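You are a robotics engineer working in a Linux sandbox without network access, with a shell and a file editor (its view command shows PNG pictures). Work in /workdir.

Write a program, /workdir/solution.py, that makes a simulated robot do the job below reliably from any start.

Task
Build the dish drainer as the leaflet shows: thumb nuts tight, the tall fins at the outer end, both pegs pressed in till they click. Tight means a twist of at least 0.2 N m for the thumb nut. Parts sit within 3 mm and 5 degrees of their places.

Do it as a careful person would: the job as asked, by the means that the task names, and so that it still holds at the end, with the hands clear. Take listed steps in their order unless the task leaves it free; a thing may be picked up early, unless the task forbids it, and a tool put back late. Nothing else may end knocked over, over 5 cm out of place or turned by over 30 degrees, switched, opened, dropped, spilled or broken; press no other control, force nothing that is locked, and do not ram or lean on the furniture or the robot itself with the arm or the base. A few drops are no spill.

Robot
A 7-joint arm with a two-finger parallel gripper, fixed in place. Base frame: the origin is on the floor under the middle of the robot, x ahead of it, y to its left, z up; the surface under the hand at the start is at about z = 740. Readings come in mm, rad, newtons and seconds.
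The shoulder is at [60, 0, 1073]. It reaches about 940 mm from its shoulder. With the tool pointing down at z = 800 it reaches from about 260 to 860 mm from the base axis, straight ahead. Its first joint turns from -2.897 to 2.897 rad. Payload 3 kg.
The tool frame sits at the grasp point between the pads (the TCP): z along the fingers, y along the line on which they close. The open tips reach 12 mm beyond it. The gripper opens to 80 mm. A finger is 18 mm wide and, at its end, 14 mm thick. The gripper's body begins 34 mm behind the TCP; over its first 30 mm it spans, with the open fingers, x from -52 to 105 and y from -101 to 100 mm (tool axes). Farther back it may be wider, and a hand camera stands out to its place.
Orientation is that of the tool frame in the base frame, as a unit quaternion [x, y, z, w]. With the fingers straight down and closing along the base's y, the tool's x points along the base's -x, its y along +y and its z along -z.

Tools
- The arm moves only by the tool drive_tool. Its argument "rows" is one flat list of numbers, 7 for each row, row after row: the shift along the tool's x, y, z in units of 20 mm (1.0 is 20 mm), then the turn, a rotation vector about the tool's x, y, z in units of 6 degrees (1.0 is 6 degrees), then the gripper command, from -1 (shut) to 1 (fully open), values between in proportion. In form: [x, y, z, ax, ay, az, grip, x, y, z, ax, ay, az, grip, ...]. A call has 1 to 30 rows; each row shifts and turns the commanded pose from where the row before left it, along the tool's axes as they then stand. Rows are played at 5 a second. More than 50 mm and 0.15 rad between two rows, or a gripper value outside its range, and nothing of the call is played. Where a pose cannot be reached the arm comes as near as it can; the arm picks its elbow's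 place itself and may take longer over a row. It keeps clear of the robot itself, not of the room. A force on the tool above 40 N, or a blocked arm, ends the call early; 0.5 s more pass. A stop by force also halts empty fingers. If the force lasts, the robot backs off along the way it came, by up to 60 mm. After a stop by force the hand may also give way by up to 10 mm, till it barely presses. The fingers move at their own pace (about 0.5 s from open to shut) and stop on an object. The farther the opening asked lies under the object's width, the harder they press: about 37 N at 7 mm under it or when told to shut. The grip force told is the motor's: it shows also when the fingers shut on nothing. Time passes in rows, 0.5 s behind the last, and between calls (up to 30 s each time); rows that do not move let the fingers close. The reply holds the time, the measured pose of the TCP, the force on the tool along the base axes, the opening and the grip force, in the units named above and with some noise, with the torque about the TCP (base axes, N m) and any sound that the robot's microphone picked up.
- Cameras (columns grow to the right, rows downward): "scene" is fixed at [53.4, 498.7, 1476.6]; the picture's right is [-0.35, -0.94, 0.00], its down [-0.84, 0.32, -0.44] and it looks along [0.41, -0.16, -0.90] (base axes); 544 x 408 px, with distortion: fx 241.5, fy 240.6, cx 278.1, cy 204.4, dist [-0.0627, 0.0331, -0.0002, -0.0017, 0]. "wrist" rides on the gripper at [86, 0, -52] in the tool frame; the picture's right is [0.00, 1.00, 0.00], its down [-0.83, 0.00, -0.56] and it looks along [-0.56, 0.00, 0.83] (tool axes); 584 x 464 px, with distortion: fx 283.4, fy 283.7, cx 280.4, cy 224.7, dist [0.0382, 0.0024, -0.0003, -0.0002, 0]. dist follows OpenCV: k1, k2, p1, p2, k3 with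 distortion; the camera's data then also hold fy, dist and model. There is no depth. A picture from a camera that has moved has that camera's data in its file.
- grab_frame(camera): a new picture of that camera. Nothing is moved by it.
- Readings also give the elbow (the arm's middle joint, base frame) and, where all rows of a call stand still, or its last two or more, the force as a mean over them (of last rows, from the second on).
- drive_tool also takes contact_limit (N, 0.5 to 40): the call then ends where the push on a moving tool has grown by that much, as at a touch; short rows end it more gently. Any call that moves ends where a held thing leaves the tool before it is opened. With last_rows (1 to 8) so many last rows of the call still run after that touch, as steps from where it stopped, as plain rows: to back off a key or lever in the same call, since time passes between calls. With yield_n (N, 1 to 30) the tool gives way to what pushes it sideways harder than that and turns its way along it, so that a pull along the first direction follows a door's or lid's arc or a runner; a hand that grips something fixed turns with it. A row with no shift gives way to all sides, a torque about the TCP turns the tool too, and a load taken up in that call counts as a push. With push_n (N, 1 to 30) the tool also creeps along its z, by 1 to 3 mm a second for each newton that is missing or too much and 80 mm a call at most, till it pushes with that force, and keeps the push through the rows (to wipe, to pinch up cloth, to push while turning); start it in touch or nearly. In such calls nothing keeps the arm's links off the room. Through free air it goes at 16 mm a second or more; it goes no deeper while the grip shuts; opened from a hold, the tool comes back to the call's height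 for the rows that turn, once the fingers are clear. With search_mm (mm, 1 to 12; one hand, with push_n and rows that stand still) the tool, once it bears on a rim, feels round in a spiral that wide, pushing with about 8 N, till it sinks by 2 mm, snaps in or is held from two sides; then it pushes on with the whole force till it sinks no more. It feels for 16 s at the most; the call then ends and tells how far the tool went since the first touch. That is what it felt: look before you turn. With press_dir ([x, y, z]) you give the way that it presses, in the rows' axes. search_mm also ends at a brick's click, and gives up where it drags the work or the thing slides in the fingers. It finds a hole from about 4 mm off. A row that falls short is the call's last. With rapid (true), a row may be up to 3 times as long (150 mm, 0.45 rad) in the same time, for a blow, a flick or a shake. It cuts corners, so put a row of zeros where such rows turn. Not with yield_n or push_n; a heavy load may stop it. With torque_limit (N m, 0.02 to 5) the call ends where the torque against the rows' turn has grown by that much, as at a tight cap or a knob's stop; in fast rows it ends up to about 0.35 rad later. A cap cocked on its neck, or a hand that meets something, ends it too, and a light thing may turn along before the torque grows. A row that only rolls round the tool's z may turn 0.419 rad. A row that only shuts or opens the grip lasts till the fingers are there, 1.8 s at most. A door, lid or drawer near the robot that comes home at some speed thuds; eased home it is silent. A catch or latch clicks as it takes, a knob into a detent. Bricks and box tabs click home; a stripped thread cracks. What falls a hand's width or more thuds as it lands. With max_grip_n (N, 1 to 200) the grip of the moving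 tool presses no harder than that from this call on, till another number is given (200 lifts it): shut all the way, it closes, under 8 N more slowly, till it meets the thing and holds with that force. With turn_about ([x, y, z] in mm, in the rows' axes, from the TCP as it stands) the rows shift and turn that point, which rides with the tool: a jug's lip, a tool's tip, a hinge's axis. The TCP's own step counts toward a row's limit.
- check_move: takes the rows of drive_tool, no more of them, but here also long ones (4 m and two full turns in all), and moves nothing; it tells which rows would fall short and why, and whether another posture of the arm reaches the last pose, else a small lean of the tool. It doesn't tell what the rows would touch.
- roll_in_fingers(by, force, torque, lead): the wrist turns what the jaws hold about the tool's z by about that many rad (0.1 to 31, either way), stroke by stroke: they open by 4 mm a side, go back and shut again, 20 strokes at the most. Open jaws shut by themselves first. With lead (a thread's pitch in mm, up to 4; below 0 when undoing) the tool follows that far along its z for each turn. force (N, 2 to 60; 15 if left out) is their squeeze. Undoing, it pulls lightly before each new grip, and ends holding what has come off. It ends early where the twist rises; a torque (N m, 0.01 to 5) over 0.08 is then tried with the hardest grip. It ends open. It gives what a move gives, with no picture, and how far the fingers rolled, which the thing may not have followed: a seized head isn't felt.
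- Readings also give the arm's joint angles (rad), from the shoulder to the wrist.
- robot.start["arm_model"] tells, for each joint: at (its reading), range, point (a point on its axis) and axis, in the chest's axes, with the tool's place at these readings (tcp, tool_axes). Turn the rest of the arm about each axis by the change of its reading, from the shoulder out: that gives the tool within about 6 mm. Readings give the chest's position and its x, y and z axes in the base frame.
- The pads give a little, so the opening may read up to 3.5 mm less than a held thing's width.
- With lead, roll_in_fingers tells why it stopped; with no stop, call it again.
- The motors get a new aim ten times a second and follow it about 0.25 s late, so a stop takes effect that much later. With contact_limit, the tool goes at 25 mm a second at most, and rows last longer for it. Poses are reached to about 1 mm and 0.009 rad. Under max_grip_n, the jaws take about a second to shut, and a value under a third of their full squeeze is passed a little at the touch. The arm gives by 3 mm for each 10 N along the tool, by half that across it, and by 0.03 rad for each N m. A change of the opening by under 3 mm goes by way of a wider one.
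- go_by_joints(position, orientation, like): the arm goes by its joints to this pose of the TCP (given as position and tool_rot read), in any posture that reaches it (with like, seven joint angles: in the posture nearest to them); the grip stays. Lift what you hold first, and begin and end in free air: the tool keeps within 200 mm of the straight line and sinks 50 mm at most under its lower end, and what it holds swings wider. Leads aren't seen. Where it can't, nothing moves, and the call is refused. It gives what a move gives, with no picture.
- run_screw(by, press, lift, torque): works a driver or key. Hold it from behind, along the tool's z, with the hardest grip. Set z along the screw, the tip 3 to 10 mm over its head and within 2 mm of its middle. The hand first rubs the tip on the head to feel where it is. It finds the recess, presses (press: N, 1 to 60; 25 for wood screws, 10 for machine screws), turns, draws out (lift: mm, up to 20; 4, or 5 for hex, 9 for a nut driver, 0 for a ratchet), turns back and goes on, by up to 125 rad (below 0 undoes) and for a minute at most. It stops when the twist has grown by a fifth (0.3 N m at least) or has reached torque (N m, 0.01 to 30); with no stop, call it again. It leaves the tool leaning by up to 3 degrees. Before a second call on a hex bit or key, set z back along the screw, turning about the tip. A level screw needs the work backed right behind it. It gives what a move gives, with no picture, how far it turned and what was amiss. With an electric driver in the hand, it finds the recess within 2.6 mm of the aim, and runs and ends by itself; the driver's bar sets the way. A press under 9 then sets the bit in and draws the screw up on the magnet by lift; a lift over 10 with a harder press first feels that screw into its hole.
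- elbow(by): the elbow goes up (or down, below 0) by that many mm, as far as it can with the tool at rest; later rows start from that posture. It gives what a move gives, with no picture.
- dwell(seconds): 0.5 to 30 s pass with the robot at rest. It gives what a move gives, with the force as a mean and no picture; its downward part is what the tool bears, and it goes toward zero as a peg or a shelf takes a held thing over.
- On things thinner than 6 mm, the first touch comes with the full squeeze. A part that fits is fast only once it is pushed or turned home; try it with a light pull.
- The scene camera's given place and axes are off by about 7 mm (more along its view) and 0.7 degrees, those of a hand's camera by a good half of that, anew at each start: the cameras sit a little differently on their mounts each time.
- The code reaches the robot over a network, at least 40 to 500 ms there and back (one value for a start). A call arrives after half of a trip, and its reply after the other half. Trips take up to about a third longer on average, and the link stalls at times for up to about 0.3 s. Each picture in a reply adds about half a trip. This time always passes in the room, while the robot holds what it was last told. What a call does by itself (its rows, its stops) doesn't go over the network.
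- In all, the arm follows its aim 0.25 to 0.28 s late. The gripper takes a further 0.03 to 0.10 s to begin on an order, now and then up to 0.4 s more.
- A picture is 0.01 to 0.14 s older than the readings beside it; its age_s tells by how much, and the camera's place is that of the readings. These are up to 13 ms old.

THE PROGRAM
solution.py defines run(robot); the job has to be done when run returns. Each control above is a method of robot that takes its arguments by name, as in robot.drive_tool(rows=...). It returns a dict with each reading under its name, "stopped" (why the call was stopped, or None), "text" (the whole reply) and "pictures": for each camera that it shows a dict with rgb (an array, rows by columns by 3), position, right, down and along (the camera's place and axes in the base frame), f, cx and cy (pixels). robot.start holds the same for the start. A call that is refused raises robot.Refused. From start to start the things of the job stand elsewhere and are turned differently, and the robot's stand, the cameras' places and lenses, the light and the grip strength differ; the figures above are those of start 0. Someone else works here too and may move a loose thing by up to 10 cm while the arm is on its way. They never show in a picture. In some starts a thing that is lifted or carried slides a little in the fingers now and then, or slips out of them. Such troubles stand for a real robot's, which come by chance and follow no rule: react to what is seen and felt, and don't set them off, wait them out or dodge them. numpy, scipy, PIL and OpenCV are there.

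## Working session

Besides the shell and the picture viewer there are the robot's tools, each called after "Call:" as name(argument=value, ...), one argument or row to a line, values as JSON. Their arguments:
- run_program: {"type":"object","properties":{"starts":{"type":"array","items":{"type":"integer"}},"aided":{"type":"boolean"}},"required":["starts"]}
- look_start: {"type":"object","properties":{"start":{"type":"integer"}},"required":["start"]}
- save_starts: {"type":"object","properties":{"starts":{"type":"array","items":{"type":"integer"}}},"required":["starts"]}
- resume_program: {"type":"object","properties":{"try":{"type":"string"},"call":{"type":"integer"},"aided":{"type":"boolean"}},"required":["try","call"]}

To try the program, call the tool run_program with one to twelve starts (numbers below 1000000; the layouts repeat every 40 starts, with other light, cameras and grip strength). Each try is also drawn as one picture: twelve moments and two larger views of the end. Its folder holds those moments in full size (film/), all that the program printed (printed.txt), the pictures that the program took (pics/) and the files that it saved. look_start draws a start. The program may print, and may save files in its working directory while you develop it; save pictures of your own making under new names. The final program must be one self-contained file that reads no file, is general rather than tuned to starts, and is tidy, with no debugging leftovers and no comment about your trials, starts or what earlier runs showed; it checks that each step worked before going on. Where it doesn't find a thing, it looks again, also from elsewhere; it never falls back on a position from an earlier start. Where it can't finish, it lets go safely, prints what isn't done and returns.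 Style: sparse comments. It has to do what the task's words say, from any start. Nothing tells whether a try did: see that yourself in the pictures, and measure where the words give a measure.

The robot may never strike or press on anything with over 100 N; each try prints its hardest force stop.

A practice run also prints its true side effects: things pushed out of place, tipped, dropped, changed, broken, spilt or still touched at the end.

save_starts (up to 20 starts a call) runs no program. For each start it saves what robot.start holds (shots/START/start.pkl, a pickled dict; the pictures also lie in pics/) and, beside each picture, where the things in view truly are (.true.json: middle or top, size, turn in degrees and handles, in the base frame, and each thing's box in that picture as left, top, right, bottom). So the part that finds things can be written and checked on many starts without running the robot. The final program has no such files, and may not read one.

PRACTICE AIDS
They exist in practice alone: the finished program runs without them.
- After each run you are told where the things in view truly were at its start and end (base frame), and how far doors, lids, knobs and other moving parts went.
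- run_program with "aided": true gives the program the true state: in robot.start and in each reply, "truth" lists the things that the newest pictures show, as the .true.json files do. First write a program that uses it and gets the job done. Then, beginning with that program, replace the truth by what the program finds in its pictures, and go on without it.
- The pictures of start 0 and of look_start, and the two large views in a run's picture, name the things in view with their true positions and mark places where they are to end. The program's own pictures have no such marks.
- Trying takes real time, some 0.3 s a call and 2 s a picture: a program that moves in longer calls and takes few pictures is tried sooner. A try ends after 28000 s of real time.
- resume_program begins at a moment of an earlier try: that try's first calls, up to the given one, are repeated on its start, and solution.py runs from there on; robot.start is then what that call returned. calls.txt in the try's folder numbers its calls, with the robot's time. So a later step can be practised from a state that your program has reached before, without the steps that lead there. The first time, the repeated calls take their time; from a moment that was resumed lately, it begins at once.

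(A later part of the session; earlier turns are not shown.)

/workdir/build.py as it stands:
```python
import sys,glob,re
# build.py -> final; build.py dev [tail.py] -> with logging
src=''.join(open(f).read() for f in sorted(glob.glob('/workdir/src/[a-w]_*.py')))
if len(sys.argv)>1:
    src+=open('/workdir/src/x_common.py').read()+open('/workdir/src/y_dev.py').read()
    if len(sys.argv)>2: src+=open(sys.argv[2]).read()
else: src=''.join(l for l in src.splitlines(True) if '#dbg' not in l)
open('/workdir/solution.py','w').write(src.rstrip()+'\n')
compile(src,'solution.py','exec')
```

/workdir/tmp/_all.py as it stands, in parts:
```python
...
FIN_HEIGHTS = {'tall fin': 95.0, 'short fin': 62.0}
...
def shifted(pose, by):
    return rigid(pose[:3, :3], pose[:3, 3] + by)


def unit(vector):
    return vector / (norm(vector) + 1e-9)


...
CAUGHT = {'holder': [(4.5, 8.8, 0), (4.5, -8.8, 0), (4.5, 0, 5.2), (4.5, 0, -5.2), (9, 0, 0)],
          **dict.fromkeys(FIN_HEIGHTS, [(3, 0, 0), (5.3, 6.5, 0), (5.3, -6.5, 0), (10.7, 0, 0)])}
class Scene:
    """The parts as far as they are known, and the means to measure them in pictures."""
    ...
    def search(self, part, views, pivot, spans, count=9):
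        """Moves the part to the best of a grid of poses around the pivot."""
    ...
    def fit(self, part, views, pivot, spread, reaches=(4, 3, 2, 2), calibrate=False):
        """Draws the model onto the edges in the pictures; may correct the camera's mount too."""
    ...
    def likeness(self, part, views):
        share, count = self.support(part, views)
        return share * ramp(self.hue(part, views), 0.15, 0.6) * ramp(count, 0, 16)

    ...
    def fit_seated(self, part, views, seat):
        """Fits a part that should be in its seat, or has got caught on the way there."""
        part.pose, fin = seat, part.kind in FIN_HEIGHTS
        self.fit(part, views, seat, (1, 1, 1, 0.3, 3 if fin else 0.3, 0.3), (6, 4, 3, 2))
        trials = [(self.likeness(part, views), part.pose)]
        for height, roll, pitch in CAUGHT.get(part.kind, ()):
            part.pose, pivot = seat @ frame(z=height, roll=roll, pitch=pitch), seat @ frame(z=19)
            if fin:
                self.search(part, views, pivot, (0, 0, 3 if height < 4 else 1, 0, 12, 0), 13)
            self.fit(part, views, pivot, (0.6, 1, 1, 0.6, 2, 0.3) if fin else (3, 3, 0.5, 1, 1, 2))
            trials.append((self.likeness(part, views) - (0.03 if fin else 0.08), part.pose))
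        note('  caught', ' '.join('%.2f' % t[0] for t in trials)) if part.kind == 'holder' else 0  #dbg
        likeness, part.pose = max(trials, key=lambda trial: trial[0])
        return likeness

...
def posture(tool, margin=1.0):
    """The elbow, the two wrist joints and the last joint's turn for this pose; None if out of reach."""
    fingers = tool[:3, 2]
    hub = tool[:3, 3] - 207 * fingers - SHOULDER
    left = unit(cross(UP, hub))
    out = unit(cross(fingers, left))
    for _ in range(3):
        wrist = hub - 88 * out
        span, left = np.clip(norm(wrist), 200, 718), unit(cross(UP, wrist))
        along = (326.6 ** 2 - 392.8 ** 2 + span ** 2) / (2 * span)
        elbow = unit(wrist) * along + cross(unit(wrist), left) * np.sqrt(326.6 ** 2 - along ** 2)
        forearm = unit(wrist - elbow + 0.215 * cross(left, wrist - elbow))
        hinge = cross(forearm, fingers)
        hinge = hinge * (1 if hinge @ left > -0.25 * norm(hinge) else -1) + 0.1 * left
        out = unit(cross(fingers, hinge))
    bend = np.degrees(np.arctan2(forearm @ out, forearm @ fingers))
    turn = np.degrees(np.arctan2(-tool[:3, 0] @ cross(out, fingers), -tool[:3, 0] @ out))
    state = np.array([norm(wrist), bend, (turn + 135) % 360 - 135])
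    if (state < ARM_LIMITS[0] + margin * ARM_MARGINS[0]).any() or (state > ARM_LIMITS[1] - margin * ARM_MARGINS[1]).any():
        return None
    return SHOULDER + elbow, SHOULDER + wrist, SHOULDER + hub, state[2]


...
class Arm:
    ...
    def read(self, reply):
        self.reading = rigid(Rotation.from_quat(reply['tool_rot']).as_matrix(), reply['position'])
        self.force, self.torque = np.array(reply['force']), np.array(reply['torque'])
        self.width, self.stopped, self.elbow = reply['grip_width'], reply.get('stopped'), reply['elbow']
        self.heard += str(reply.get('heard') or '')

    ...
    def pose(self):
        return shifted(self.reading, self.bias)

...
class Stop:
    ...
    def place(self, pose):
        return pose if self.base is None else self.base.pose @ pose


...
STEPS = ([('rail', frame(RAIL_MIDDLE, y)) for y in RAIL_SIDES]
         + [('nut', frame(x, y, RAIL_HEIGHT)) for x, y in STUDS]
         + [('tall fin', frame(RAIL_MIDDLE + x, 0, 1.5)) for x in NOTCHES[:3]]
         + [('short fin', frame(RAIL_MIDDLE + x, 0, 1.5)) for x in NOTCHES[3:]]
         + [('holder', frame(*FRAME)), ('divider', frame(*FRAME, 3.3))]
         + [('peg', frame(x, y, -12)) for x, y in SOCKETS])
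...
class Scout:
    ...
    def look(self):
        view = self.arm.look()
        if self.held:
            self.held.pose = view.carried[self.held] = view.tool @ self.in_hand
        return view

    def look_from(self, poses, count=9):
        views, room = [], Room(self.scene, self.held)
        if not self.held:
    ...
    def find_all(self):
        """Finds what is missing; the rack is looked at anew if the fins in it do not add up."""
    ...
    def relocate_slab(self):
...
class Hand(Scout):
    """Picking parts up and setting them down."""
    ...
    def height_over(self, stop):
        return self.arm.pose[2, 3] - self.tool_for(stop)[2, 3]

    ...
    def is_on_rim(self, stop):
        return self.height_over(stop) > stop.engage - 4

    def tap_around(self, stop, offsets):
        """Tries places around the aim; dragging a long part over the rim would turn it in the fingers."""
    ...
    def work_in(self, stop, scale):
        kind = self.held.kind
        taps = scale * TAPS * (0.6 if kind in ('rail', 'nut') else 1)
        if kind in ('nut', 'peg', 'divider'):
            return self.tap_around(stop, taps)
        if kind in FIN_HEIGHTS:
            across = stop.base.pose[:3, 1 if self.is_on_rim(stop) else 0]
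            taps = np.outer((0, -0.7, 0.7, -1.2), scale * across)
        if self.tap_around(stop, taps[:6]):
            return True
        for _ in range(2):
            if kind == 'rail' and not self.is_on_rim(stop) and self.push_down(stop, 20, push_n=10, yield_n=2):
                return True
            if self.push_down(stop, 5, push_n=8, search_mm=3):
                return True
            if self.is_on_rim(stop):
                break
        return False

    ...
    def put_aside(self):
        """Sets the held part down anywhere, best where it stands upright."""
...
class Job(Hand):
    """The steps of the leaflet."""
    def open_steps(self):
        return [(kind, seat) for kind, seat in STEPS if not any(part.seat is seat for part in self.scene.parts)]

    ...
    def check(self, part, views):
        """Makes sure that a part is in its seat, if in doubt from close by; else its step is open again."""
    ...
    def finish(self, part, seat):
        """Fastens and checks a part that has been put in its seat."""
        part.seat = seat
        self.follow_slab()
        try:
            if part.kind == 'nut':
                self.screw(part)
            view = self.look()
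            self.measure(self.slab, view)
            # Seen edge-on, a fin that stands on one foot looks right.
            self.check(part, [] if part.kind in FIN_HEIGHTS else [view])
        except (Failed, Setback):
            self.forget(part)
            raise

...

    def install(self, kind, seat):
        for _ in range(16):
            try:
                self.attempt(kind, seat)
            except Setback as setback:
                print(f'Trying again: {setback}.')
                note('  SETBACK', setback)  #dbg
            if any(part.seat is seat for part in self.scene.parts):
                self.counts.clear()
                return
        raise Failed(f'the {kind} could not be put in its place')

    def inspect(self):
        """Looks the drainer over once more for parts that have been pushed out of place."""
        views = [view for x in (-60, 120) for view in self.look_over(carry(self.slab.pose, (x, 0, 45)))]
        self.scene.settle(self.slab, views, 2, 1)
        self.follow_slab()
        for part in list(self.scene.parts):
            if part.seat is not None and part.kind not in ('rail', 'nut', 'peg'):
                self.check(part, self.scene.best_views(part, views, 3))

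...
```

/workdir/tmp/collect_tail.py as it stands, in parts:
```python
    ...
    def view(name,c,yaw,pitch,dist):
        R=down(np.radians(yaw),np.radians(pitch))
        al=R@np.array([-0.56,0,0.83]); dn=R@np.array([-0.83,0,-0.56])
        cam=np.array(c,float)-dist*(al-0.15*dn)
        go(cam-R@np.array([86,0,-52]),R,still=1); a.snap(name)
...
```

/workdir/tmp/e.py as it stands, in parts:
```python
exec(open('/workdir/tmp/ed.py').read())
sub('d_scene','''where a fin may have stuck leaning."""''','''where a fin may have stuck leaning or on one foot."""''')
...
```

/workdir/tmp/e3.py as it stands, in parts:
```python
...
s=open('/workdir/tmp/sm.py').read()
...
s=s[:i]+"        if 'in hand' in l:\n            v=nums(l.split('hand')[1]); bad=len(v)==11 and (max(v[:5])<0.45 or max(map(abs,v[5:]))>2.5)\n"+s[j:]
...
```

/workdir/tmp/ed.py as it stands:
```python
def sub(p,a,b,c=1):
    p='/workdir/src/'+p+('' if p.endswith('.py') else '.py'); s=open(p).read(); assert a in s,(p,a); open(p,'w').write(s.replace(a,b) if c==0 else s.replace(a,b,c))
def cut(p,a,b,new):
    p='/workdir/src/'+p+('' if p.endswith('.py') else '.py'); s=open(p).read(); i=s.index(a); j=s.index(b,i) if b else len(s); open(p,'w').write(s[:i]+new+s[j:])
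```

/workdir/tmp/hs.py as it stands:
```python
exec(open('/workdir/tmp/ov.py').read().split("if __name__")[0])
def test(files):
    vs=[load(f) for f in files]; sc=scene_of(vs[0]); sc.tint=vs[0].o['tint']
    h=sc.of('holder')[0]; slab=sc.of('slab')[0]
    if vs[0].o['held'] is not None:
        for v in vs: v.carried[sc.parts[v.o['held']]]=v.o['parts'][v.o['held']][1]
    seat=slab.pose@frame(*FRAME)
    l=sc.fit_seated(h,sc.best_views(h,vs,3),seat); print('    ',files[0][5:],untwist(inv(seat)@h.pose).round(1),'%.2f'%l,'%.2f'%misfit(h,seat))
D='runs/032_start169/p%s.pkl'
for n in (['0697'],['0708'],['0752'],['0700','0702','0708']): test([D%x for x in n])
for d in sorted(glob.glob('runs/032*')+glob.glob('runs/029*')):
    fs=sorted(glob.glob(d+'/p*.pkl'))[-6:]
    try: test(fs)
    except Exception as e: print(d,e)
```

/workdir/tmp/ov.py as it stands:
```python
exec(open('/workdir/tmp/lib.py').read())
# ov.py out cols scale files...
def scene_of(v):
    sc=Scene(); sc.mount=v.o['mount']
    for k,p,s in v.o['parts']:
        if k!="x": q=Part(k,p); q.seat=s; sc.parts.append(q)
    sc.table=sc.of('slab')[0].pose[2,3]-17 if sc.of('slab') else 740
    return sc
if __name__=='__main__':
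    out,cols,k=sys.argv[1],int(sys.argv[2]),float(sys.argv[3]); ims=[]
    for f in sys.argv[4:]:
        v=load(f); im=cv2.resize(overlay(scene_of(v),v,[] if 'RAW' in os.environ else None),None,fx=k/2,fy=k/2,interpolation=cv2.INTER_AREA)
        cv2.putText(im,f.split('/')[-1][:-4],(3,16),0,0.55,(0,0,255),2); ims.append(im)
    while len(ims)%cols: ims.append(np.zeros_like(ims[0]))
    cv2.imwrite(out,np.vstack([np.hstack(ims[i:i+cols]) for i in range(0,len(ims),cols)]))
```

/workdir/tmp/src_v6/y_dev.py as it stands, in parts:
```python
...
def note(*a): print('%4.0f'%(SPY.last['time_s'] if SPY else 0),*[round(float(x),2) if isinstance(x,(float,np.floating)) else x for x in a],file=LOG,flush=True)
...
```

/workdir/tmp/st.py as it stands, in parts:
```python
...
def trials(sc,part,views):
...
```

View /workdir/tmp/o.png

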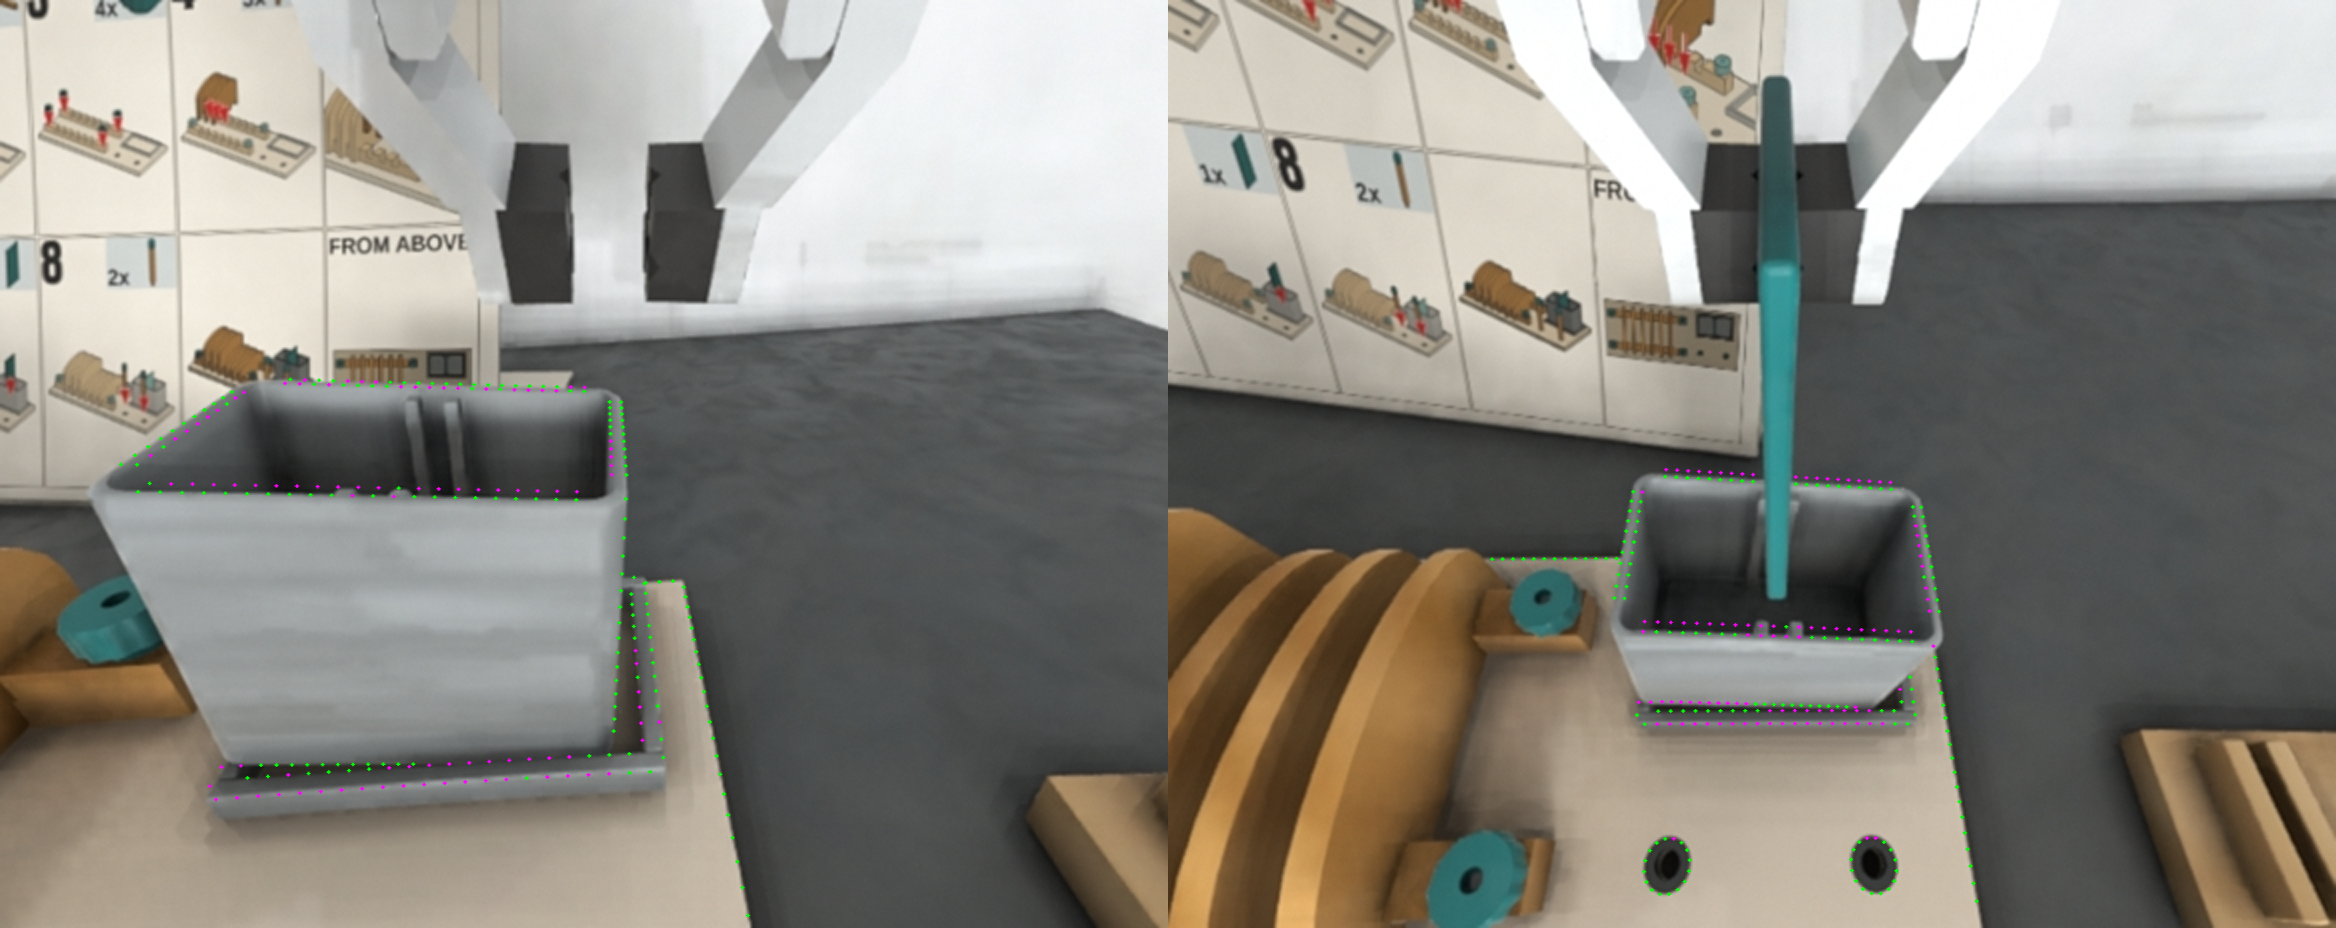

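```bash
cd /workdir && python3 - <<'E'
exec(open('/workdir/tmp/ed.py').read())
sub('d_scene','''            if fin:
                self.search(part, views, pivot, (0, 0, 3 if height < 4 else 1, 0, 12, 0), 13)
            self.fit(part, views, pivot, (0.6, 1, 1, 0.6, 2, 0.3) if fin else (3, 3, 0.5, 1, 1, 2))
            trials.append((self.likeness(part, views) - (0.03 if fin else 0.08), part.pose))
''','''            spans = (0, 0, 3 if height < 4 else 1, 0, 12, 0) if fin else (7, 7, 0, 0, 0, 0)
            self.search(part, views, pivot, spans, 13)
            self.fit(part, views, pivot, (0.6, 1, 1, 0.6, 2 if fin else 0.6, 0.3))
            trials.append((self.likeness(part, views) - 0.03, part.pose))
''')
E
OMP_NUM_THREADS=1 python3 tmp/hs.py | paste - - | cut -c1-170
```

```text
  caught 0.46 0.40 0.40 0.58 0.27 0.49	     032_start169/p0697.pkl [-6.6  1.4  4.   0.1  5.3 -0.3] 0.58 1.63
  caught 0.70 0.51 0.46 0.72 0.54 0.58	     032_start169/p0708.pkl [-6.5 -0.8  4.6 -0.2  5.2 -0.3] 0.72 1.77
  caught 0.48 0.59 0.44 0.80 0.55 0.61	     032_start169/p0752.pkl [-7.1 -2.2  4.7  0.1  5.3  0.1] 0.80 2.03
  caught 0.57 0.38 0.30 0.75 0.41 0.41	     032_start169/p0700.pkl [-6.6 -0.5  4.8  0.4  5.5  0. ] 0.75 1.81
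  caught 0.85 0.52 0.41 0.64 0.67 0.66	     029_start124/p0938.pkl [-0.2 -0.3  0.2  0.4 -0.   0.1] 0.85 0.23
  caught 0.81 0.66 0.52 0.59 0.61 0.66	     029_start128/p0872.pkl [-0.1 -2.4  0.3  0.4 -0.1  0.1] 0.81 0.91
  caught 0.82 0.70 0.62 0.62 0.63 0.66	     029_start129/p0746.pkl [-0.1 -0.8 -0.1  0.3 -0.   0. ] 0.82 0.34
  caught 0.87 0.60 0.66 0.69 0.72 0.64	     029_start131/p0751.pkl [ 0.4 -0.8  0.3  0.3  0.  -0.1] 0.87 0.39
  caught 0.78 0.63 0.53 0.62 0.60 0.64	     029_start132/p0817.pkl [-0.2  0.3  0.2  0.2  0.   0.1] 0.78 0.10
  caught 0.83 0.63 0.69 0.73 0.71 0.70	     029_start143/p0786.pkl [ 0.4 -0.5 -0.2  0.3  0.  -0. ] 0.83 0.29
  caught 0.85 0.55 0.71 0.69 0.68 0.68	     029_start148/p0741.pkl [ 0.2 -0.1  0.2  0.3  0.   0.1] 0.85 0.14
  caught 0.73 0.65 0.52 0.67 0.66 0.61	     029_start150/p0846.pkl [-0.4  1.1  0.2  0.   0.1 -0. ] 0.73 0.40
  caught 0.84 0.55 0.66 0.64 0.72 0.66	     029_start153/p0841.pkl [ 0.2 -0.3 -0.4  0.2  0.   0. ] 0.84 0.21
  caught 0.92 0.70 0.55 0.72 0.73 0.73	     029_start156/p0726.pkl [ 0.2 -0.4  0.4  0.4  0.1  0. ] 0.92 0.28
  caught 0.95 0.65 0.47 0.75 0.71 0.73	     029_start157/p0748.pkl [-0.7 -0.8  0.2  0.4  0.1  0.1] 0.95 0.41
  caught 0.90 0.73 0.71 0.71 0.66 0.60	     029_start163/p0794.pkl [ 0.9 -1.2 -0.   0.4  0.1 -0. ] 0.90 0.59
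  caught 0.85 0.64 0.71 0.67 0.65 0.74	     032_start164/p0764.pkl [ 0.8 -0.9  0.4  0.3  0.1  0. ] 0.85 0.49
  caught 0.86 0.56 0.69 0.71 0.71 0.66	     032_start165/p0763.pkl [ 0.8 -0.5  0.3  0.3 -0.   0. ] 0.86 0.35
  caught 0.82 0.70 0.50 0.69 0.62 0.70	     032_start166/p0803.pkl [-0.4 -1.4 -0.1  0.4 -0.   0.1] 0.82 0.58
  caught 0.91 0.60 0.54 0.78 0.78 0.65	     032_start167/p0794.pkl [ 0.1  0.4  0.  -0.2 -0.  -0. ] 0.91 0.16
  caught 0.72 0.58 0.50 0.53 0.59 0.53	     032_start168/p0862.pkl [-0.3 -0.3 -0.1  0.2 -0.   0.3] 0.72 0.19
  caught 0.82 0.62 0.48 0.67 0.69 0.60	     032_start169/p2088.pkl [ 1.2 -0.9  0.4  0.2  0.1  0. ] 0.82 0.57
  caught 0.92 0.64 0.47 0.75 0.67 0.64	     032_start170/p0745.pkl [-0.3 -0.6 -0.1  0.3  0.1 -0.1] 0.92 0.30
  caught 0.83 0.53 0.68 0.73 0.68 0.68	     032_start171/p0941.pkl [ 0.5 -0.2 -0.   0.2 -0.   0.2] 0.83 0.21
  caught 0.86 0.73 0.51 0.71 0.64 0.70	     032_start172/p0825.pkl [-0.7 -0.9  0.6  0.3  0.2  0. ] 0.86 0.47
  caught 0.80 0.55 0.44 0.60 0.61 0.58	     032_start173/p0768.pkl [ 0.3 -0.4  0.2  0.2 -0.1  0. ] 0.80 0.20
  caught 0.74 0.53 0.63 0.65 0.62 0.67	     032_start174/p0747.pkl [ 0.3 -0.3 -0.3  0.3 -0.1  0.1] 0.74 0.20
  caught 0.80 0.65 0.45 0.61 0.59 0.59	     032_start179/p0844.pkl [-0.4 -1.2 -0.6  0.2 -0.1  0. ] 0.80 0.51
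```

```bash
cd /workdir && python3 - <<'E'
exec(open('/workdir/tmp/ed.py').read())
sub('h_job','''            return self.tap_around(stop, taps)
        if kind in FIN_HEIGHTS:
            across = stop.base.pose[:3, 1 if self.is_on_rim(stop) else 0]
            taps = np.outer((0, -0.7, 0.7, -1.2), scale * across)
        if self.tap_around(stop, taps[:6]):
''','''            return self.tap_around(stop, taps)
        taps = taps[:6]
        if kind in FIN_HEIGHTS:
            across = stop.base.pose[:3, 1 if self.is_on_rim(stop) else 0]
            taps = np.outer((0, -0.7, 0.7, -1.2), scale * across)
        if kind == 'holder':
            # The jaws centre it between them, but not along them.
            taps = np.r_[taps, np.outer((2.4, -2.4, 3.8, -3.8), unit(self.arm.pose[:3, 0] * (1, 1, 0)))]
        if self.tap_around(stop, taps):
''')
sub('h_job','''            # Seen edge-on, a fin that stands on one foot looks right.
            self.check(part, [] if part.kind in FIN_HEIGHTS else [view])''','''            # From one side alone, a part that is caught above its seat can look right.
            self.check(part, [] if part.kind in CAUGHT else [view])''')
sub('h_job','''        if self.held:
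            self.put_aside()
        if self.slab_lost:
            self.relocate_slab()
        self.find_all()
''','''        stuck = self.held
        if stuck:
            self.put_aside()
        if self.slab_lost:
            self.relocate_slab()
        if stuck:
            return self.inspect()
        self.find_all()
''')
sub('h_job','''    def install(self, kind, seat):
        for _ in range(16):''','''    def install(self, kind, seat):
        """Works on a step till it is done, or an earlier one has to be done again."""
        for _ in range(20):''')
sub('h_job','''            if any(part.seat is seat for part in self.scene.parts):
                self.counts.clear()''','''            if not any(first is seat for _, first in self.open_steps()[:1]):
                self.counts.clear()''')
sub('h_job','''        for _ in range(3):
            for kind, seat in job.open_steps():
                job.install(kind, seat)
            job.inspect()
            if not job.open_steps():
''','''        for _ in range(2 * len(STEPS)):
            job.install(*job.open_steps()[0])
            if not job.open_steps():
                job.inspect()
            if not job.open_steps():
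''')
sub('h_job','"""Looks the drainer over once more for parts that have been pushed out of place."""','"""Looks the drainer over for parts that have been pushed out of place."""')
E
cat tmp/fin_tail2.py; cat tmp/drop_tail.py
```

```text
# rails and fins only; fins are let go where they first catch
STEPS[:]=[s for s in STEPS if s[0] in('rail','tall fin','short fin')]
_fh=Scene.fit_held; _rng=np.random.default_rng(); _seen=collections.Counter(); _st={'early':False,'nudge':True}
def fit_held(self,part,view):
    _fh(self,part,view)
    key=sum(p.seat is not None for p in self.parts); _st['early']=False
    if part.kind in FIN_HEIGHTS and not _seen[key] and key>2:
        _seen[key]+=1; s=_rng.choice([-1,1]); e=np.array([s*_rng.uniform(1.5,2.5),0,0,0,s*_rng.uniform(0,1.5),0])
        _st['early']=True; _st['nudge']=_rng.random()<0.6
        note('  WARN TEST error',e,_st['nudge']); part.pose=view.tool@twist(e)@inv(view.tool)@part.pose
Scene.fit_held=fit_held
_dn=Hand.is_down; _nu=Hand.nudge
def is_down(self,stop): return _dn(self,stop) or _st['early'] and self.height_over(stop)<12
def nudge(self,part):
    if _st['nudge']: _nu(self,part)
Hand.is_down=is_down; Hand.nudge=nudge
# practice only: lets parts go on purpose, to exercise the recovery
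RNG=np.random.default_rng(); DROP={'left':None,'armed':False}
P={'rail':0,'nut':0,'tall fin':0.25,'short fin':0.25,'holder':0.5,'divider':0.7,'peg':0.6}
_play=Arm.play
def play(self,rows,**o):
    if DROP['left'] is not None and self.opening==0 and np.any(rows):
        k=DROP['left']
        if k<len(rows):
            DROP['left']=None
            if k: _play(self,rows[:k],**o)
            if RNG.random()<0.7:
                a=RNG.uniform(0,6.3); self.aim=self.pose; DROP['left']=None
                if self.aim[2,3]<900: self.rise(25)
                self.go(self.aim@twist([0,0,0,25*np.cos(a),25*np.sin(a),0]))
            self.opening=min(80,self.width+14); _play(self,[np.zeros(6)]); note('  DROPPED',self.pose[:3,3].round())
            self.opening=0; _play(self,[np.zeros(6)]*3)
            self.stopped='the held thing left the tool'; self.aim=self.pose
            return False
        DROP['left']=k-len(rows)-3
        if DROP['left']<0: DROP['left']=0
    return _play(self,rows,**o)
Arm.play=play
_pick=Hand.pick
def pick(self,part,grip):
    _j=self.arm.jaws
    def jaws(opening,squeeze=200):
        _j(opening,squeeze)
        if opening==0 and DROP['armed']: DROP['armed']=False; DROP['left']=int(RNG.integers(5,22))
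    self.arm.jaws=jaws
    try: _pick(self,part,grip)
    finally: self.arm.jaws=_j
Hand.pick=pick
_look2=Hand.look
def look(self):
    DROP['left']=None if self.held else DROP['left']
    return _look2(self)
Hand.look=look
Job.screw=lambda self,nut: None
_check=Job.check
Job.check=lambda self,part,views: True if part.kind=='nut' else _check(self,part,views)
def _run(robot):
    robot=Spy(robot); job=Job(robot); job.survey()
    for kind,seat in STEPS:
        if SPY.last['time_s']>1100: break
        if kind=='nut': continue
        DROP['armed']=RNG.random()<P[kind]; DROP['left']=None; t=SPY.last['time_s']
        try: job.install(kind,seat)
        except Failed as e:
            note('FAILED',kind,e); print('FAILED',kind,e); job.give_up()
            lost=[p for p in job.scene.loose(kind) if p.stray]
            for p in lost: p.kind='x'
            STOCK[kind]=len(job.scene.of(kind))
            if kind=='rail': break
```

```bash
cd /workdir && cat > tmp/hold_tail.py <<'E'
# holder, divider and pegs only; the holder is let go where it first catches
STEPS[:]=[s for s in STEPS if s[0] in('holder','divider')]
_fh=Scene.fit_held; _rng=np.random.default_rng(); _st={'n':0,'early':False,'blind':False}
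def fit_held(self,part,view):
    _fh(self,part,view); _st['early']=False
    if part.kind=='holder':
        _st['n']+=1
        if _st['n']==1:
            a=_rng.uniform(0,6.3); e=_rng.uniform(2.5,5)*np.array([np.cos(a),np.sin(a),0]); _st['early']=True; _st['blind']=_rng.random()<0.4
            note('  WARN TEST error',e,_st['blind']); part.pose=shifted(part.pose,e)
        if _st['n']==2:
            e=_rng.choice([-1,1])*_rng.uniform(2.5,4)*unit(view.tool[:3,0]*(1,1,0)); note('  WARN TEST along',e); part.pose=shifted(part.pose,e)
Scene.fit_held=fit_held
_dn=Hand.is_down; _ck=Job.check
def is_down(self,stop): return _dn(self,stop) or _st['early'] and self.height_over(stop)<12
def check(self,part,views):
    if _st['blind']: _st['blind']=False; return
    _ck(self,part,views)
Hand.is_down=is_down; Job.check=check
E
python3 build.py dev tmp/hold_tail.py
```

```text
(no output)
```

Call:
run_program(
  starts=[168,169,153,157,150,164,171,179],
  aided=true,
)

```text
start 168: the program ran to its end; ended at 538 s after 299 calls; force stops 0; side effects: none; picture: runs/033_start168/film.png
truly, at the start (base frame, mm): drainer slab middle [591.0, 376.0, 765.0], turned -46.0 degrees; notched rail middle [378.0, 308.0, 751.0], turned 103.0 degrees; notched rail middle [571.0, 76.0, 751.0], turned 137.0 degrees; tall plate fin middle [290.0, 669.0, 795.0], turned -27.0 degrees; tall plate fin middle [381.0, 622.0, 795.0], turned -27.0 degrees; tall plate fin middle [411.0, 606.0, 795.0], turned -27.0 degrees; short plate fin middle [320.0, 653.0, 779.0], turned -27.0 degrees; short plate fin middle [351.0, 638.0, 779.0], turned -27.0 degrees; short plate fin middle [441.0, 591.0, 779.0], turned -27.0 degrees; cutlery holder middle [932.0, 213.0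, 781.0], turned 112.0 degrees; cutlery divider middle [634.0, 141.0, 809.0], turned -53.0 degrees; thumb nut middle [231.0, 409.0, 748.0], turned 118.0 degrees; thumb nut middle [290.0, 492.0, 748.0], turned -66.0 degrees; thumb nut middle [669.0, -34.0, 748.0], turned -158.0 degrees; thumb nut middle [751.0, -1.0, 748.0], turned -51.0 degrees; drying peg middle [667.0, 96.0, 808.0], turned 127.0 degrees
truly, at the end (base frame, mm): drainer slab middle [591.0, 376.0, 765.0], turned -46.0 degrees; notched rail middle [378.0, 308.0, 751.0], turned 103.0 degrees; notched rail middle [571.0, 76.0, 751.0], turned 137.0 degrees; tall plate fin middle [290.0, 669.0, 795.0], turned -27.0 degrees; tall plate fin middle [381.0, 622.0, 795.0], turned -27.0 degrees; tall plate fin middle [411.0, 606.0, 795.0], turned -27.0 degrees; short plate fin middle [320.0, 653.0, 779.0], turned -27.0 degrees; short plate fin middle [351.0, 638.0, 779.0], turned -27.0 degrees; short plate fin middle [441.0, 591.0, 779.0], turned -27.0 degrees; cutlery holder middle [705.0, 313.0, 798.0], turned 134.0 degrees; cutlery divider middle [705.0, 313.0, 812.0], turned -46.0 degrees; thumb nut middle [231.0, 409.0, 748.0], turned 118.0 degrees; thumb nut middle [669.0, -34.0, 748.0], turned -158.0 degrees; thumb nut middle [751.0, -1.0, 748.0], turned -51.0 degrees; drying peg middle [667.0, 96.0, 808.0], turned 127.0 degrees; drying peg middle [700.0, 51.0, 808.0], turned 127.0 degrees
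Trying again: the divider did not go in.
The drainer is built.

start 169: the program ran to its end; ended at 224 s after 112 calls; force stops 0; side effects: none; picture: runs/033_start169/film.png
truly, at the start (base frame, mm): drainer slab middle [573.0, 306.0, 765.0], turned -44.0 degrees; notched rail middle [295.0, 346.0, 751.0], turned -56.0 degrees; notched rail middle [554.0, 131.0, 751.0], turned -50.0 degrees; tall plate fin middle [249.0, 601.0, 795.0], turned -35.0 degrees; tall plate fin middle [333.0, 542.0, 795.0], turned -35.0 degrees; tall plate fin middle [361.0, 523.0, 795.0], turned -35.0 degrees; short plate fin middle [277.0, 581.0, 779.0], turned -35.0 degrees; short plate fin middle [305.0, 562.0, 779.0], turned -35.0 degrees; short plate fin middle [389.0, 503.0, 779.0], turned -35.0 degrees; cutlery holder middle [886.0, 258.0, 781.0], turned 70.0 degrees; cutlery divider middle [771.0, 76.0, 809.0], turned -43.0 degrees; thumb nut middle [146.0, 420.0, 748.0], turned 48.0 degrees; thumb nut middle [115.0, 467.0, 748.0], turned 130.0 degrees; thumb nut middle [611.0, -53.0, 748.0], turned -162.0 degrees; thumb nut middle [697.0, -28.0, 748.0], turned -144.0 degrees; drying peg middle [812.0, 38.0, 808.0], turned 137.0 degrees
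truly, at the end (base frame, mm): drainer slab middle [573.0, 306.0, 765.0], turned -44.0 degrees; notched rail middle [295.0, 346.0, 751.0], turned -56.0 degrees; notched rail middle [554.0, 131.0, 751.0], turned -50.0 degrees; tall plate fin middle [249.0, 601.0, 795.0], turned -35.0 degrees; tall plate fin middle [333.0, 542.0, 795.0], turned -35.0 degrees; tall plate fin middle [361.0, 523.0, 795.0], turned -35.0 degrees; short plate fin middle [277.0, 581.0, 779.0], turned -35.0 degrees; short plate fin middle [305.0, 562.0, 779.0], turned -35.0 degrees; short plate fin middle [389.0, 503.0, 779.0], turned -35.0 degrees; cutlery holder middle [689.0, 247.0, 798.0], turned 137.0 degrees; cutlery divider middle [689.0, 247.0, 812.0], turned -43.0 degrees; thumb nut middle [146.0, 420.0, 748.0], turned 48.0 degrees; thumb nut middle [115.0, 467.0, 748.0], turned 130.0 degrees; thumb nut middle [611.0, -53.0, 748.0], turned -162.0 degrees; thumb nut middle [697.0, -28.0, 748.0], turned -144.0 degrees; drying peg middle [812.0, 38.0, 808.0], turned 137.0 degrees
The drainer is built.

start 153: the program ran to its end; ended at 422 s after 282 calls; force stops 0; side effects: none; picture: runs/033_start153/film.png
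truly, at the start (base frame, mm): drainer slab middle [509.0, 477.0, 765.0], turned -51.0 degrees; notched rail middle [307.0, 404.0, 751.0], turned 146.0 degrees; notched rail middle [407.0, 208.0, 751.0], turned -43.0 degrees; tall plate fin middle [185.0, 769.0, 795.0], turned -44.0 degrees; tall plate fin middle [259.0, 699.0, 795.0], turned -44.0 degrees; tall plate fin middle [283.0, 675.0, 795.0], turned -44.0 degrees; short plate fin middle [209.0, 746.0, 779.0], turned -44.0 degrees; short plate fin middle [234.0, 722.0, 779.0], turned -44.0 degrees; short plate fin middle [308.0, 652.0, 779.0], turned -44.0 degrees; cutlery holder middle [825.0, 328.0, 781.0], turned 149.0 degrees; cutlery divider middle [652.0, 251.0, 809.0], turned -38.0 degrees; thumb nut middle [178.0, 539.0, 748.0], turned -118.0 degrees; thumb nut middle [142.0, 656.0, 748.0], turned 102.0 degrees; thumb nut middle [670.0, 142.0, 748.0], turned 42.0 degrees; thumb nut middle [566.0, 179.0, 748.0], turned 137.0 degrees; drying peg middle [696.0, 216.0, 808.0], turned 142.0 degrees
truly, at the end (base frame, mm): drainer slab middle [509.0, 477.0, 765.0], turned -51.0 degrees; notched rail middle [307.0, 404.0, 751.0], turned 146.0 degrees; notched rail middle [407.0, 208.0, 751.0], turned -43.0 degrees; tall plate fin middle [185.0, 769.0, 795.0], turned -44.0 degrees; tall plate fin middle [259.0, 699.0, 795.0], turned -44.0 degrees; tall plate fin middle [283.0, 675.0, 795.0], turned -44.0 degrees; short plate fin middle [209.0, 746.0, 779.0], turned -44.0 degrees; short plate fin middle [234.0, 722.0, 779.0], turned -44.0 degrees; short plate fin middle [308.0, 652.0, 779.0], turned -44.0 degrees; cutlery holder middle [616.0, 403.0, 798.0], turned -51.0 degrees; cutlery divider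 middle [615.0, 403.0, 812.0], turned -51.0 degrees; thumb nut middle [178.0, 539.0, 748.0], turned -118.0 degrees; thumb nut middle [142.0, 656.0, 748.0], turned 102.0 degrees; thumb nut middle [566.0, 179.0, 748.0], turned 137.0 degrees; drying peg middle [696.0, 216.0, 808.0], turned 142.0 degrees; peg holder middle [696.0, 216.0, 758.0], turned -38.0 degrees
Trying again: the divider did not go in.
The drainer is built.

start 157: the program ran to its end; ended at 493 s after 295 calls; force stops 0; side effects: none; picture: runs/033_start157/film.png
truly, at the start (base frame, mm): drainer slab middle [541.0, 342.0, 765.0], turned -41.0 degrees; notched rail middle [403.0, 174.0, 751.0], turned -50.0 degrees; notched rail middle [474.0, 192.0, 751.0], turned -43.0 degrees; tall plate fin middle [260.0, 674.0, 795.0], turned -55.0 degrees; tall plate fin middle [319.0, 590.0, 795.0], turned -55.0 degrees; tall plate fin middle [338.0, 562.0, 795.0], turned -55.0 degrees; short plate fin middle [280.0, 646.0, 779.0], turned -55.0 degrees; short plate fin middle [299.0, 618.0, 779.0], turned -55.0 degrees; short plate fin middle [358.0, 534.0, 779.0], turned -55.0 degrees; cutlery holder middle [870.0, 169.0, 781.0], turned -131.0 degrees; cutlery divider middle [727.0, 125.0, 809.0], turned -35.0 degrees; thumb nut middle [229.0, 468.0, 748.0], turned -59.0 degrees; thumb nut middle [71.0, 472.0, 748.0], turned 124.0 degrees; thumb nut middle [721.0, 29.0, 748.0], turned 67.0 degrees; thumb nut middle [510.0, 34.0, 748.0], turned -128.0 degrees; drying peg middle [773.0, 93.0, 808.0], turned 145.0 degrees
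truly, at the end (base frame, mm): drainer slab middle [541.0, 342.0, 765.0], turned -41.0 degrees; notched rail middle [403.0, 174.0, 751.0], turned -50.0 degrees; notched rail middle [474.0, 192.0, 751.0], turned -43.0 degrees; tall plate fin middle [260.0, 674.0, 795.0], turned -55.0 degrees; tall plate fin middle [319.0, 590.0, 795.0], turned -55.0 degrees; tall plate fin middle [338.0, 562.0, 795.0], turned -55.0 degrees; short plate fin middle [280.0, 646.0, 779.0], turned -55.0 degrees; short plate fin middle [299.0, 618.0, 779.0], turned -55.0 degrees; short plate fin middle [358.0, 534.0, 779.0], turned -55.0 degrees; cutlery holder middle [660.0, 291.0, 798.0], turned 139.0 degrees; cutlery divider middle [660.0, 291.0, 812.0], turned -41.0 degrees; thumb nut middle [229.0, 468.0, 748.0], turned -59.0 degrees; thumb nut middle [71.0, 472.0, 748.0], turned 124.0 degrees; thumb nut middle [510.0, 34.0, 748.0], turned -128.0 degrees; drying peg middle [773.0, 94.0, 808.0], turned 145.0 degrees; drying peg middle [819.0, 62.0, 808.0], turned 145.0 degrees
Trying again: the divider did not go in.
The drainer is built.

start 150: the program ran to its end; ended at 354 s after 187 calls; force stops 0; side effects: none; picture: runs/033_start150/film.png
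truly, at the start (base frame, mm): drainer slab middle [535.0, 458.0, 765.0], turned -46.0 degrees; notched rail middle [314.0, 362.0, 751.0], turned -44.0 degrees; notched rail middle [465.0, 329.0, 751.0], turned -35.0 degrees; tall plate fin middle [268.0, 772.0, 795.0], turned -39.0 degrees; tall plate fin middle [347.0, 708.0, 795.0], turned -39.0 degrees; tall plate fin middle [374.0, 686.0, 795.0], turned -39.0 degrees; short plate fin middle [295.0, 751.0, 779.0], turned -39.0 degrees; short plate fin middle [321.0, 729.0, 779.0], turned -39.0 degrees; short plate fin middle [400.0, 665.0, 779.0], turned -39.0 degrees; cutlery holder middle [870.0, 298.0, 781.0], turned -39.0 degrees; cutlery divider middle [758.0, 224.0, 809.0], turned -28.0 degrees; thumb nut middle [561.0, 128.0, 748.0], turned -62.0 degrees; thumb nut middle [698.0, 38.0, 748.0], turned -145.0 degrees; drying peg middle [807.0, 198.0, 808.0], turned 152.0 degrees; drying peg middle [857.0, 172.0, 808.0], turned 152.0 degrees
truly, at the end (base frame, mm): drainer slab middle [535.0, 458.0, 765.0], turned -46.0 degrees; notched rail middle [314.0, 362.0, 751.0], turned -44.0 degrees; notched rail middle [465.0, 329.0, 751.0], turned -35.0 degrees; tall plate fin middle [268.0, 772.0, 795.0], turned -39.0 degrees; tall plate fin middle [347.0, 708.0, 795.0], turned -39.0 degrees; tall plate fin middle [374.0, 686.0, 795.0], turned -39.0 degrees; short plate fin middle [295.0, 751.0, 779.0], turned -39.0 degrees; short plate fin middle [321.0, 729.0, 779.0], turned -39.0 degrees; short plate fin middle [400.0, 665.0, 779.0], turned -39.0 degrees; cutlery holder middle [649.0, 394.0, 798.0], turned -46.0 degrees; cutlery divider middle [650.0, 393.0, 812.0], turned -46.0 degrees; thumb nut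 middle [561.0, 128.0, 748.0], turned -62.0 degrees; thumb nut middle [698.0, 38.0, 748.0], turned -145.0 degrees; drying peg middle [807.0, 198.0, 808.0], turned 152.0 degrees; drying peg middle [857.0, 172.0, 808.0], turned 152.0 degrees; peg holder middle [807.0, 198.0, 758.0], turned -28.0 degrees
The drainer is built.

start 164: the program ran to its end; ended at 207 s after 94 calls; force stops 0; side effects: none; picture: runs/033_start164/film.png
truly, at the start (base frame, mm): drainer slab middle [391.0, 440.0, 765.0], turned -38.0 degrees; notched rail middle [158.0, 396.0, 751.0], turned -76.0 degrees; notched rail middle [323.0, 181.0, 751.0], turned -47.0 degrees; tall plate fin middle [194.0, 836.0, 795.0], turned -79.0 degrees; tall plate fin middle [214.0, 736.0, 795.0], turned -79.0 degrees; tall plate fin middle [221.0, 703.0, 795.0], turned -79.0 degrees; short plate fin middle [200.0, 803.0, 779.0], turned -79.0 degrees; short plate fin middle [207.0, 769.0, 779.0], turned -79.0 degrees; short plate fin middle [227.0, 669.0, 779.0], turned -79.0 degrees; cutlery holder middle [801.0, 222.0, 781.0], turned -126.0 degrees; cutlery divider middle [501.0, 185.0, 809.0], turned -51.0 degrees; thumb nut middle [9.0, 521.0, 748.0], turned 143.0 degrees; thumb nut middle [99.0, 597.0, 748.0], turned -82.0 degrees; thumb nut middle [445.0, 23.0, 748.0], turned -130.0 degrees; thumb nut middle [588.0, -56.0, 748.0], turned -75.0 degrees; drying peg middle [536.0, 141.0, 808.0], turned 129.0 degrees
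truly, at the end (base frame, mm): drainer slab middle [391.0, 440.0, 765.0], turned -38.0 degrees; notched rail middle [158.0, 396.0, 751.0], turned -76.0 degrees; notched rail middle [323.0, 181.0, 751.0], turned -47.0 degrees; tall plate fin middle [194.0, 836.0, 795.0], turned -79.0 degrees; tall plate fin middle [214.0, 736.0, 795.0], turned -79.0 degrees; tall plate fin middle [221.0, 703.0, 795.0], turned -79.0 degrees; short plate fin middle [200.0, 803.0, 779.0], turned -79.0 degrees; short plate fin middle [207.0, 769.0, 779.0], turned -79.0 degrees; short plate fin middle [227.0, 669.0, 779.0], turned -79.0 degrees; cutlery holder middle [513.0, 393.0, 798.0], turned -38.0 degrees; cutlery divider middle [514.0, 393.0, 812.0], turned 142.0 degrees; thumb nut middle [9.0, 521.0, 748.0], turned 143.0 degrees; thumb nut middle [99.0, 597.0, 748.0], turned -82.0 degrees; peg holder middle [536.0, 141.0, 758.0], turned -51.0 degrees; dish drainer leaflet middle [584.0, 621.0, 873.0], turned -41.0 degrees
Trying again: the divider slipped out of the fingers.
The drainer is built.

start 171: the program ran to its end; ended at 253 s after 134 calls; force stops 0; side effects: none; picture: runs/033_start171/film.png
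truly, at the start (base frame, mm): drainer slab middle [604.0, 136.0, 765.0], turned -94.0 degrees; notched rail middle [450.0, 351.0, 751.0], turned -99.0 degrees; notched rail middle [413.0, 3.0, 751.0], turned -112.0 degrees; tall plate fin middle [566.0, 574.0, 795.0], turned -62.0 degrees; tall plate fin middle [614.0, 484.0, 795.0], turned -62.0 degrees; tall plate fin middle [630.0, 454.0, 795.0], turned -62.0 degrees; short plate fin middle [582.0, 544.0, 779.0], turned -62.0 degrees; short plate fin middle [598.0, 514.0, 779.0], turned -62.0 degrees; short plate fin middle [645.0, 424.0, 779.0], turned -62.0 degrees; cutlery holder middle [783.0, -199.0, 781.0], turned 143.0 degrees; cutlery divider middle [510.0, -162.0, 809.0], turned -87.0 degrees; thumb nut middle [346.0, 394.0, 748.0], turned 64.0 degrees; thumb nut middle [359.0, 494.0, 748.0], turned -119.0 degrees; thumb nut middle [430.0, -251.0, 748.0], turned 36.0 degrees; thumb nut middle [400.0, -312.0, 748.0], turned -108.0 degrees; drying peg middle [513.0, -218.0, 808.0], turned 93.0 degrees
truly, at the end (base frame, mm): drainer slab middle [604.0, 136.0, 765.0], turned -94.0 degrees; notched rail middle [450.0, 351.0, 751.0], turned -99.0 degrees; notched rail middle [413.0, 3.0, 751.0], turned -112.0 degrees; tall plate fin middle [566.0, 574.0, 795.0], turned -62.0 degrees; tall plate fin middle [614.0, 484.0, 795.0], turned -62.0 degrees; tall plate fin middle [630.0, 454.0, 795.0], turned -62.0 degrees; short plate fin middle [582.0, 544.0, 779.0], turned -62.0 degrees; short plate fin middle [598.0, 514.0, 779.0], turned -62.0 degrees; short plate fin middle [645.0, 424.0, 779.0], turned -62.0 degrees; cutlery holder middle [632.0, 9.0, 798.0], turned -94.0 degrees; cutlery divider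 middle [633.0, 8.0, 812.0], turned -94.0 degrees; thumb nut middle [346.0, 394.0, 748.0], turned 64.0 degrees; thumb nut middle [359.0, 494.0, 748.0], turned -119.0 degrees; thumb nut middle [430.0, -251.0, 748.0], turned 36.0 degrees; thumb nut middle [400.0, -312.0, 748.0], turned -108.0 degrees; drying peg middle [513.0, -218.0, 808.0], turned 93.0 degrees
The drainer is built.

start 179: the program ran to its end; ended at 297 s after 132 calls; force stops 0; side effects: none; picture: runs/033_start179/film.png
truly, at the start (base frame, mm): drainer slab middle [580.0, 384.0, 765.0], turned -39.0 degrees; notched rail middle [370.0, 328.0, 751.0], turned 138.0 degrees; notched rail middle [560.0, 172.0, 751.0], turned -53.0 degrees; tall plate fin middle [271.0, 678.0, 795.0], turned -34.0 degrees; tall plate fin middle [356.0, 621.0, 795.0], turned -34.0 degrees; tall plate fin middle [384.0, 602.0, 795.0], turned -34.0 degrees; short plate fin middle [299.0, 659.0, 779.0], turned -34.0 degrees; short plate fin middle [327.0, 640.0, 779.0], turned -34.0 degrees; short plate fin middle [412.0, 583.0, 779.0], turned -34.0 degrees; cutlery holder middle [930.0, 166.0, 781.0], turned 153.0 degrees; cutlery divider middle [755.0, 137.0, 809.0], turned -42.0 degrees; thumb nut middle [303.0, 478.0, 748.0], turned 53.0 degrees; thumb nut middle [158.0, 572.0, 748.0], turned 43.0 degrees; thumb nut middle [510.0, 107.0, 748.0], turned 92.0 degrees; thumb nut middle [741.0, -89.0, 748.0], turned -30.0 degrees; drying peg middle [797.0, 100.0, 808.0], turned 138.0 degrees
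truly, at the end (base frame, mm): drainer slab middle [580.0, 384.0, 765.0], turned -39.0 degrees; notched rail middle [370.0, 328.0, 751.0], turned 138.0 degrees; notched rail middle [560.0, 172.0, 751.0], turned -53.0 degrees; tall plate fin middle [271.0, 678.0, 795.0], turned -34.0 degrees; tall plate fin middle [356.0, 621.0, 795.0], turned -34.0 degrees; tall plate fin middle [384.0, 602.0, 795.0], turned -34.0 degrees; short plate fin middle [299.0, 659.0, 779.0], turned -34.0 degrees; short plate fin middle [327.0, 640.0, 779.0], turned -34.0 degrees; short plate fin middle [412.0, 583.0, 779.0], turned -34.0 degrees; cutlery holder middle [701.0, 336.0, 798.0], turned 141.0 degrees; cutlery divider middle [701.0, 336.0, 812.0], turned -39.0 degrees; thumb nut middle [303.0, 478.0, 748.0], turned 53.0 degrees; thumb nut middle [158.0, 572.0, 748.0], turned 43.0 degrees; thumb nut middle [510.0, 107.0, 748.0], turned 92.0 degrees; thumb nut middle [741.0, -89.0, 748.0], turned -30.0 degrees; drying peg middle [797.0, 100.0, 808.0], turned 138.0 degrees
The drainer is built.
```

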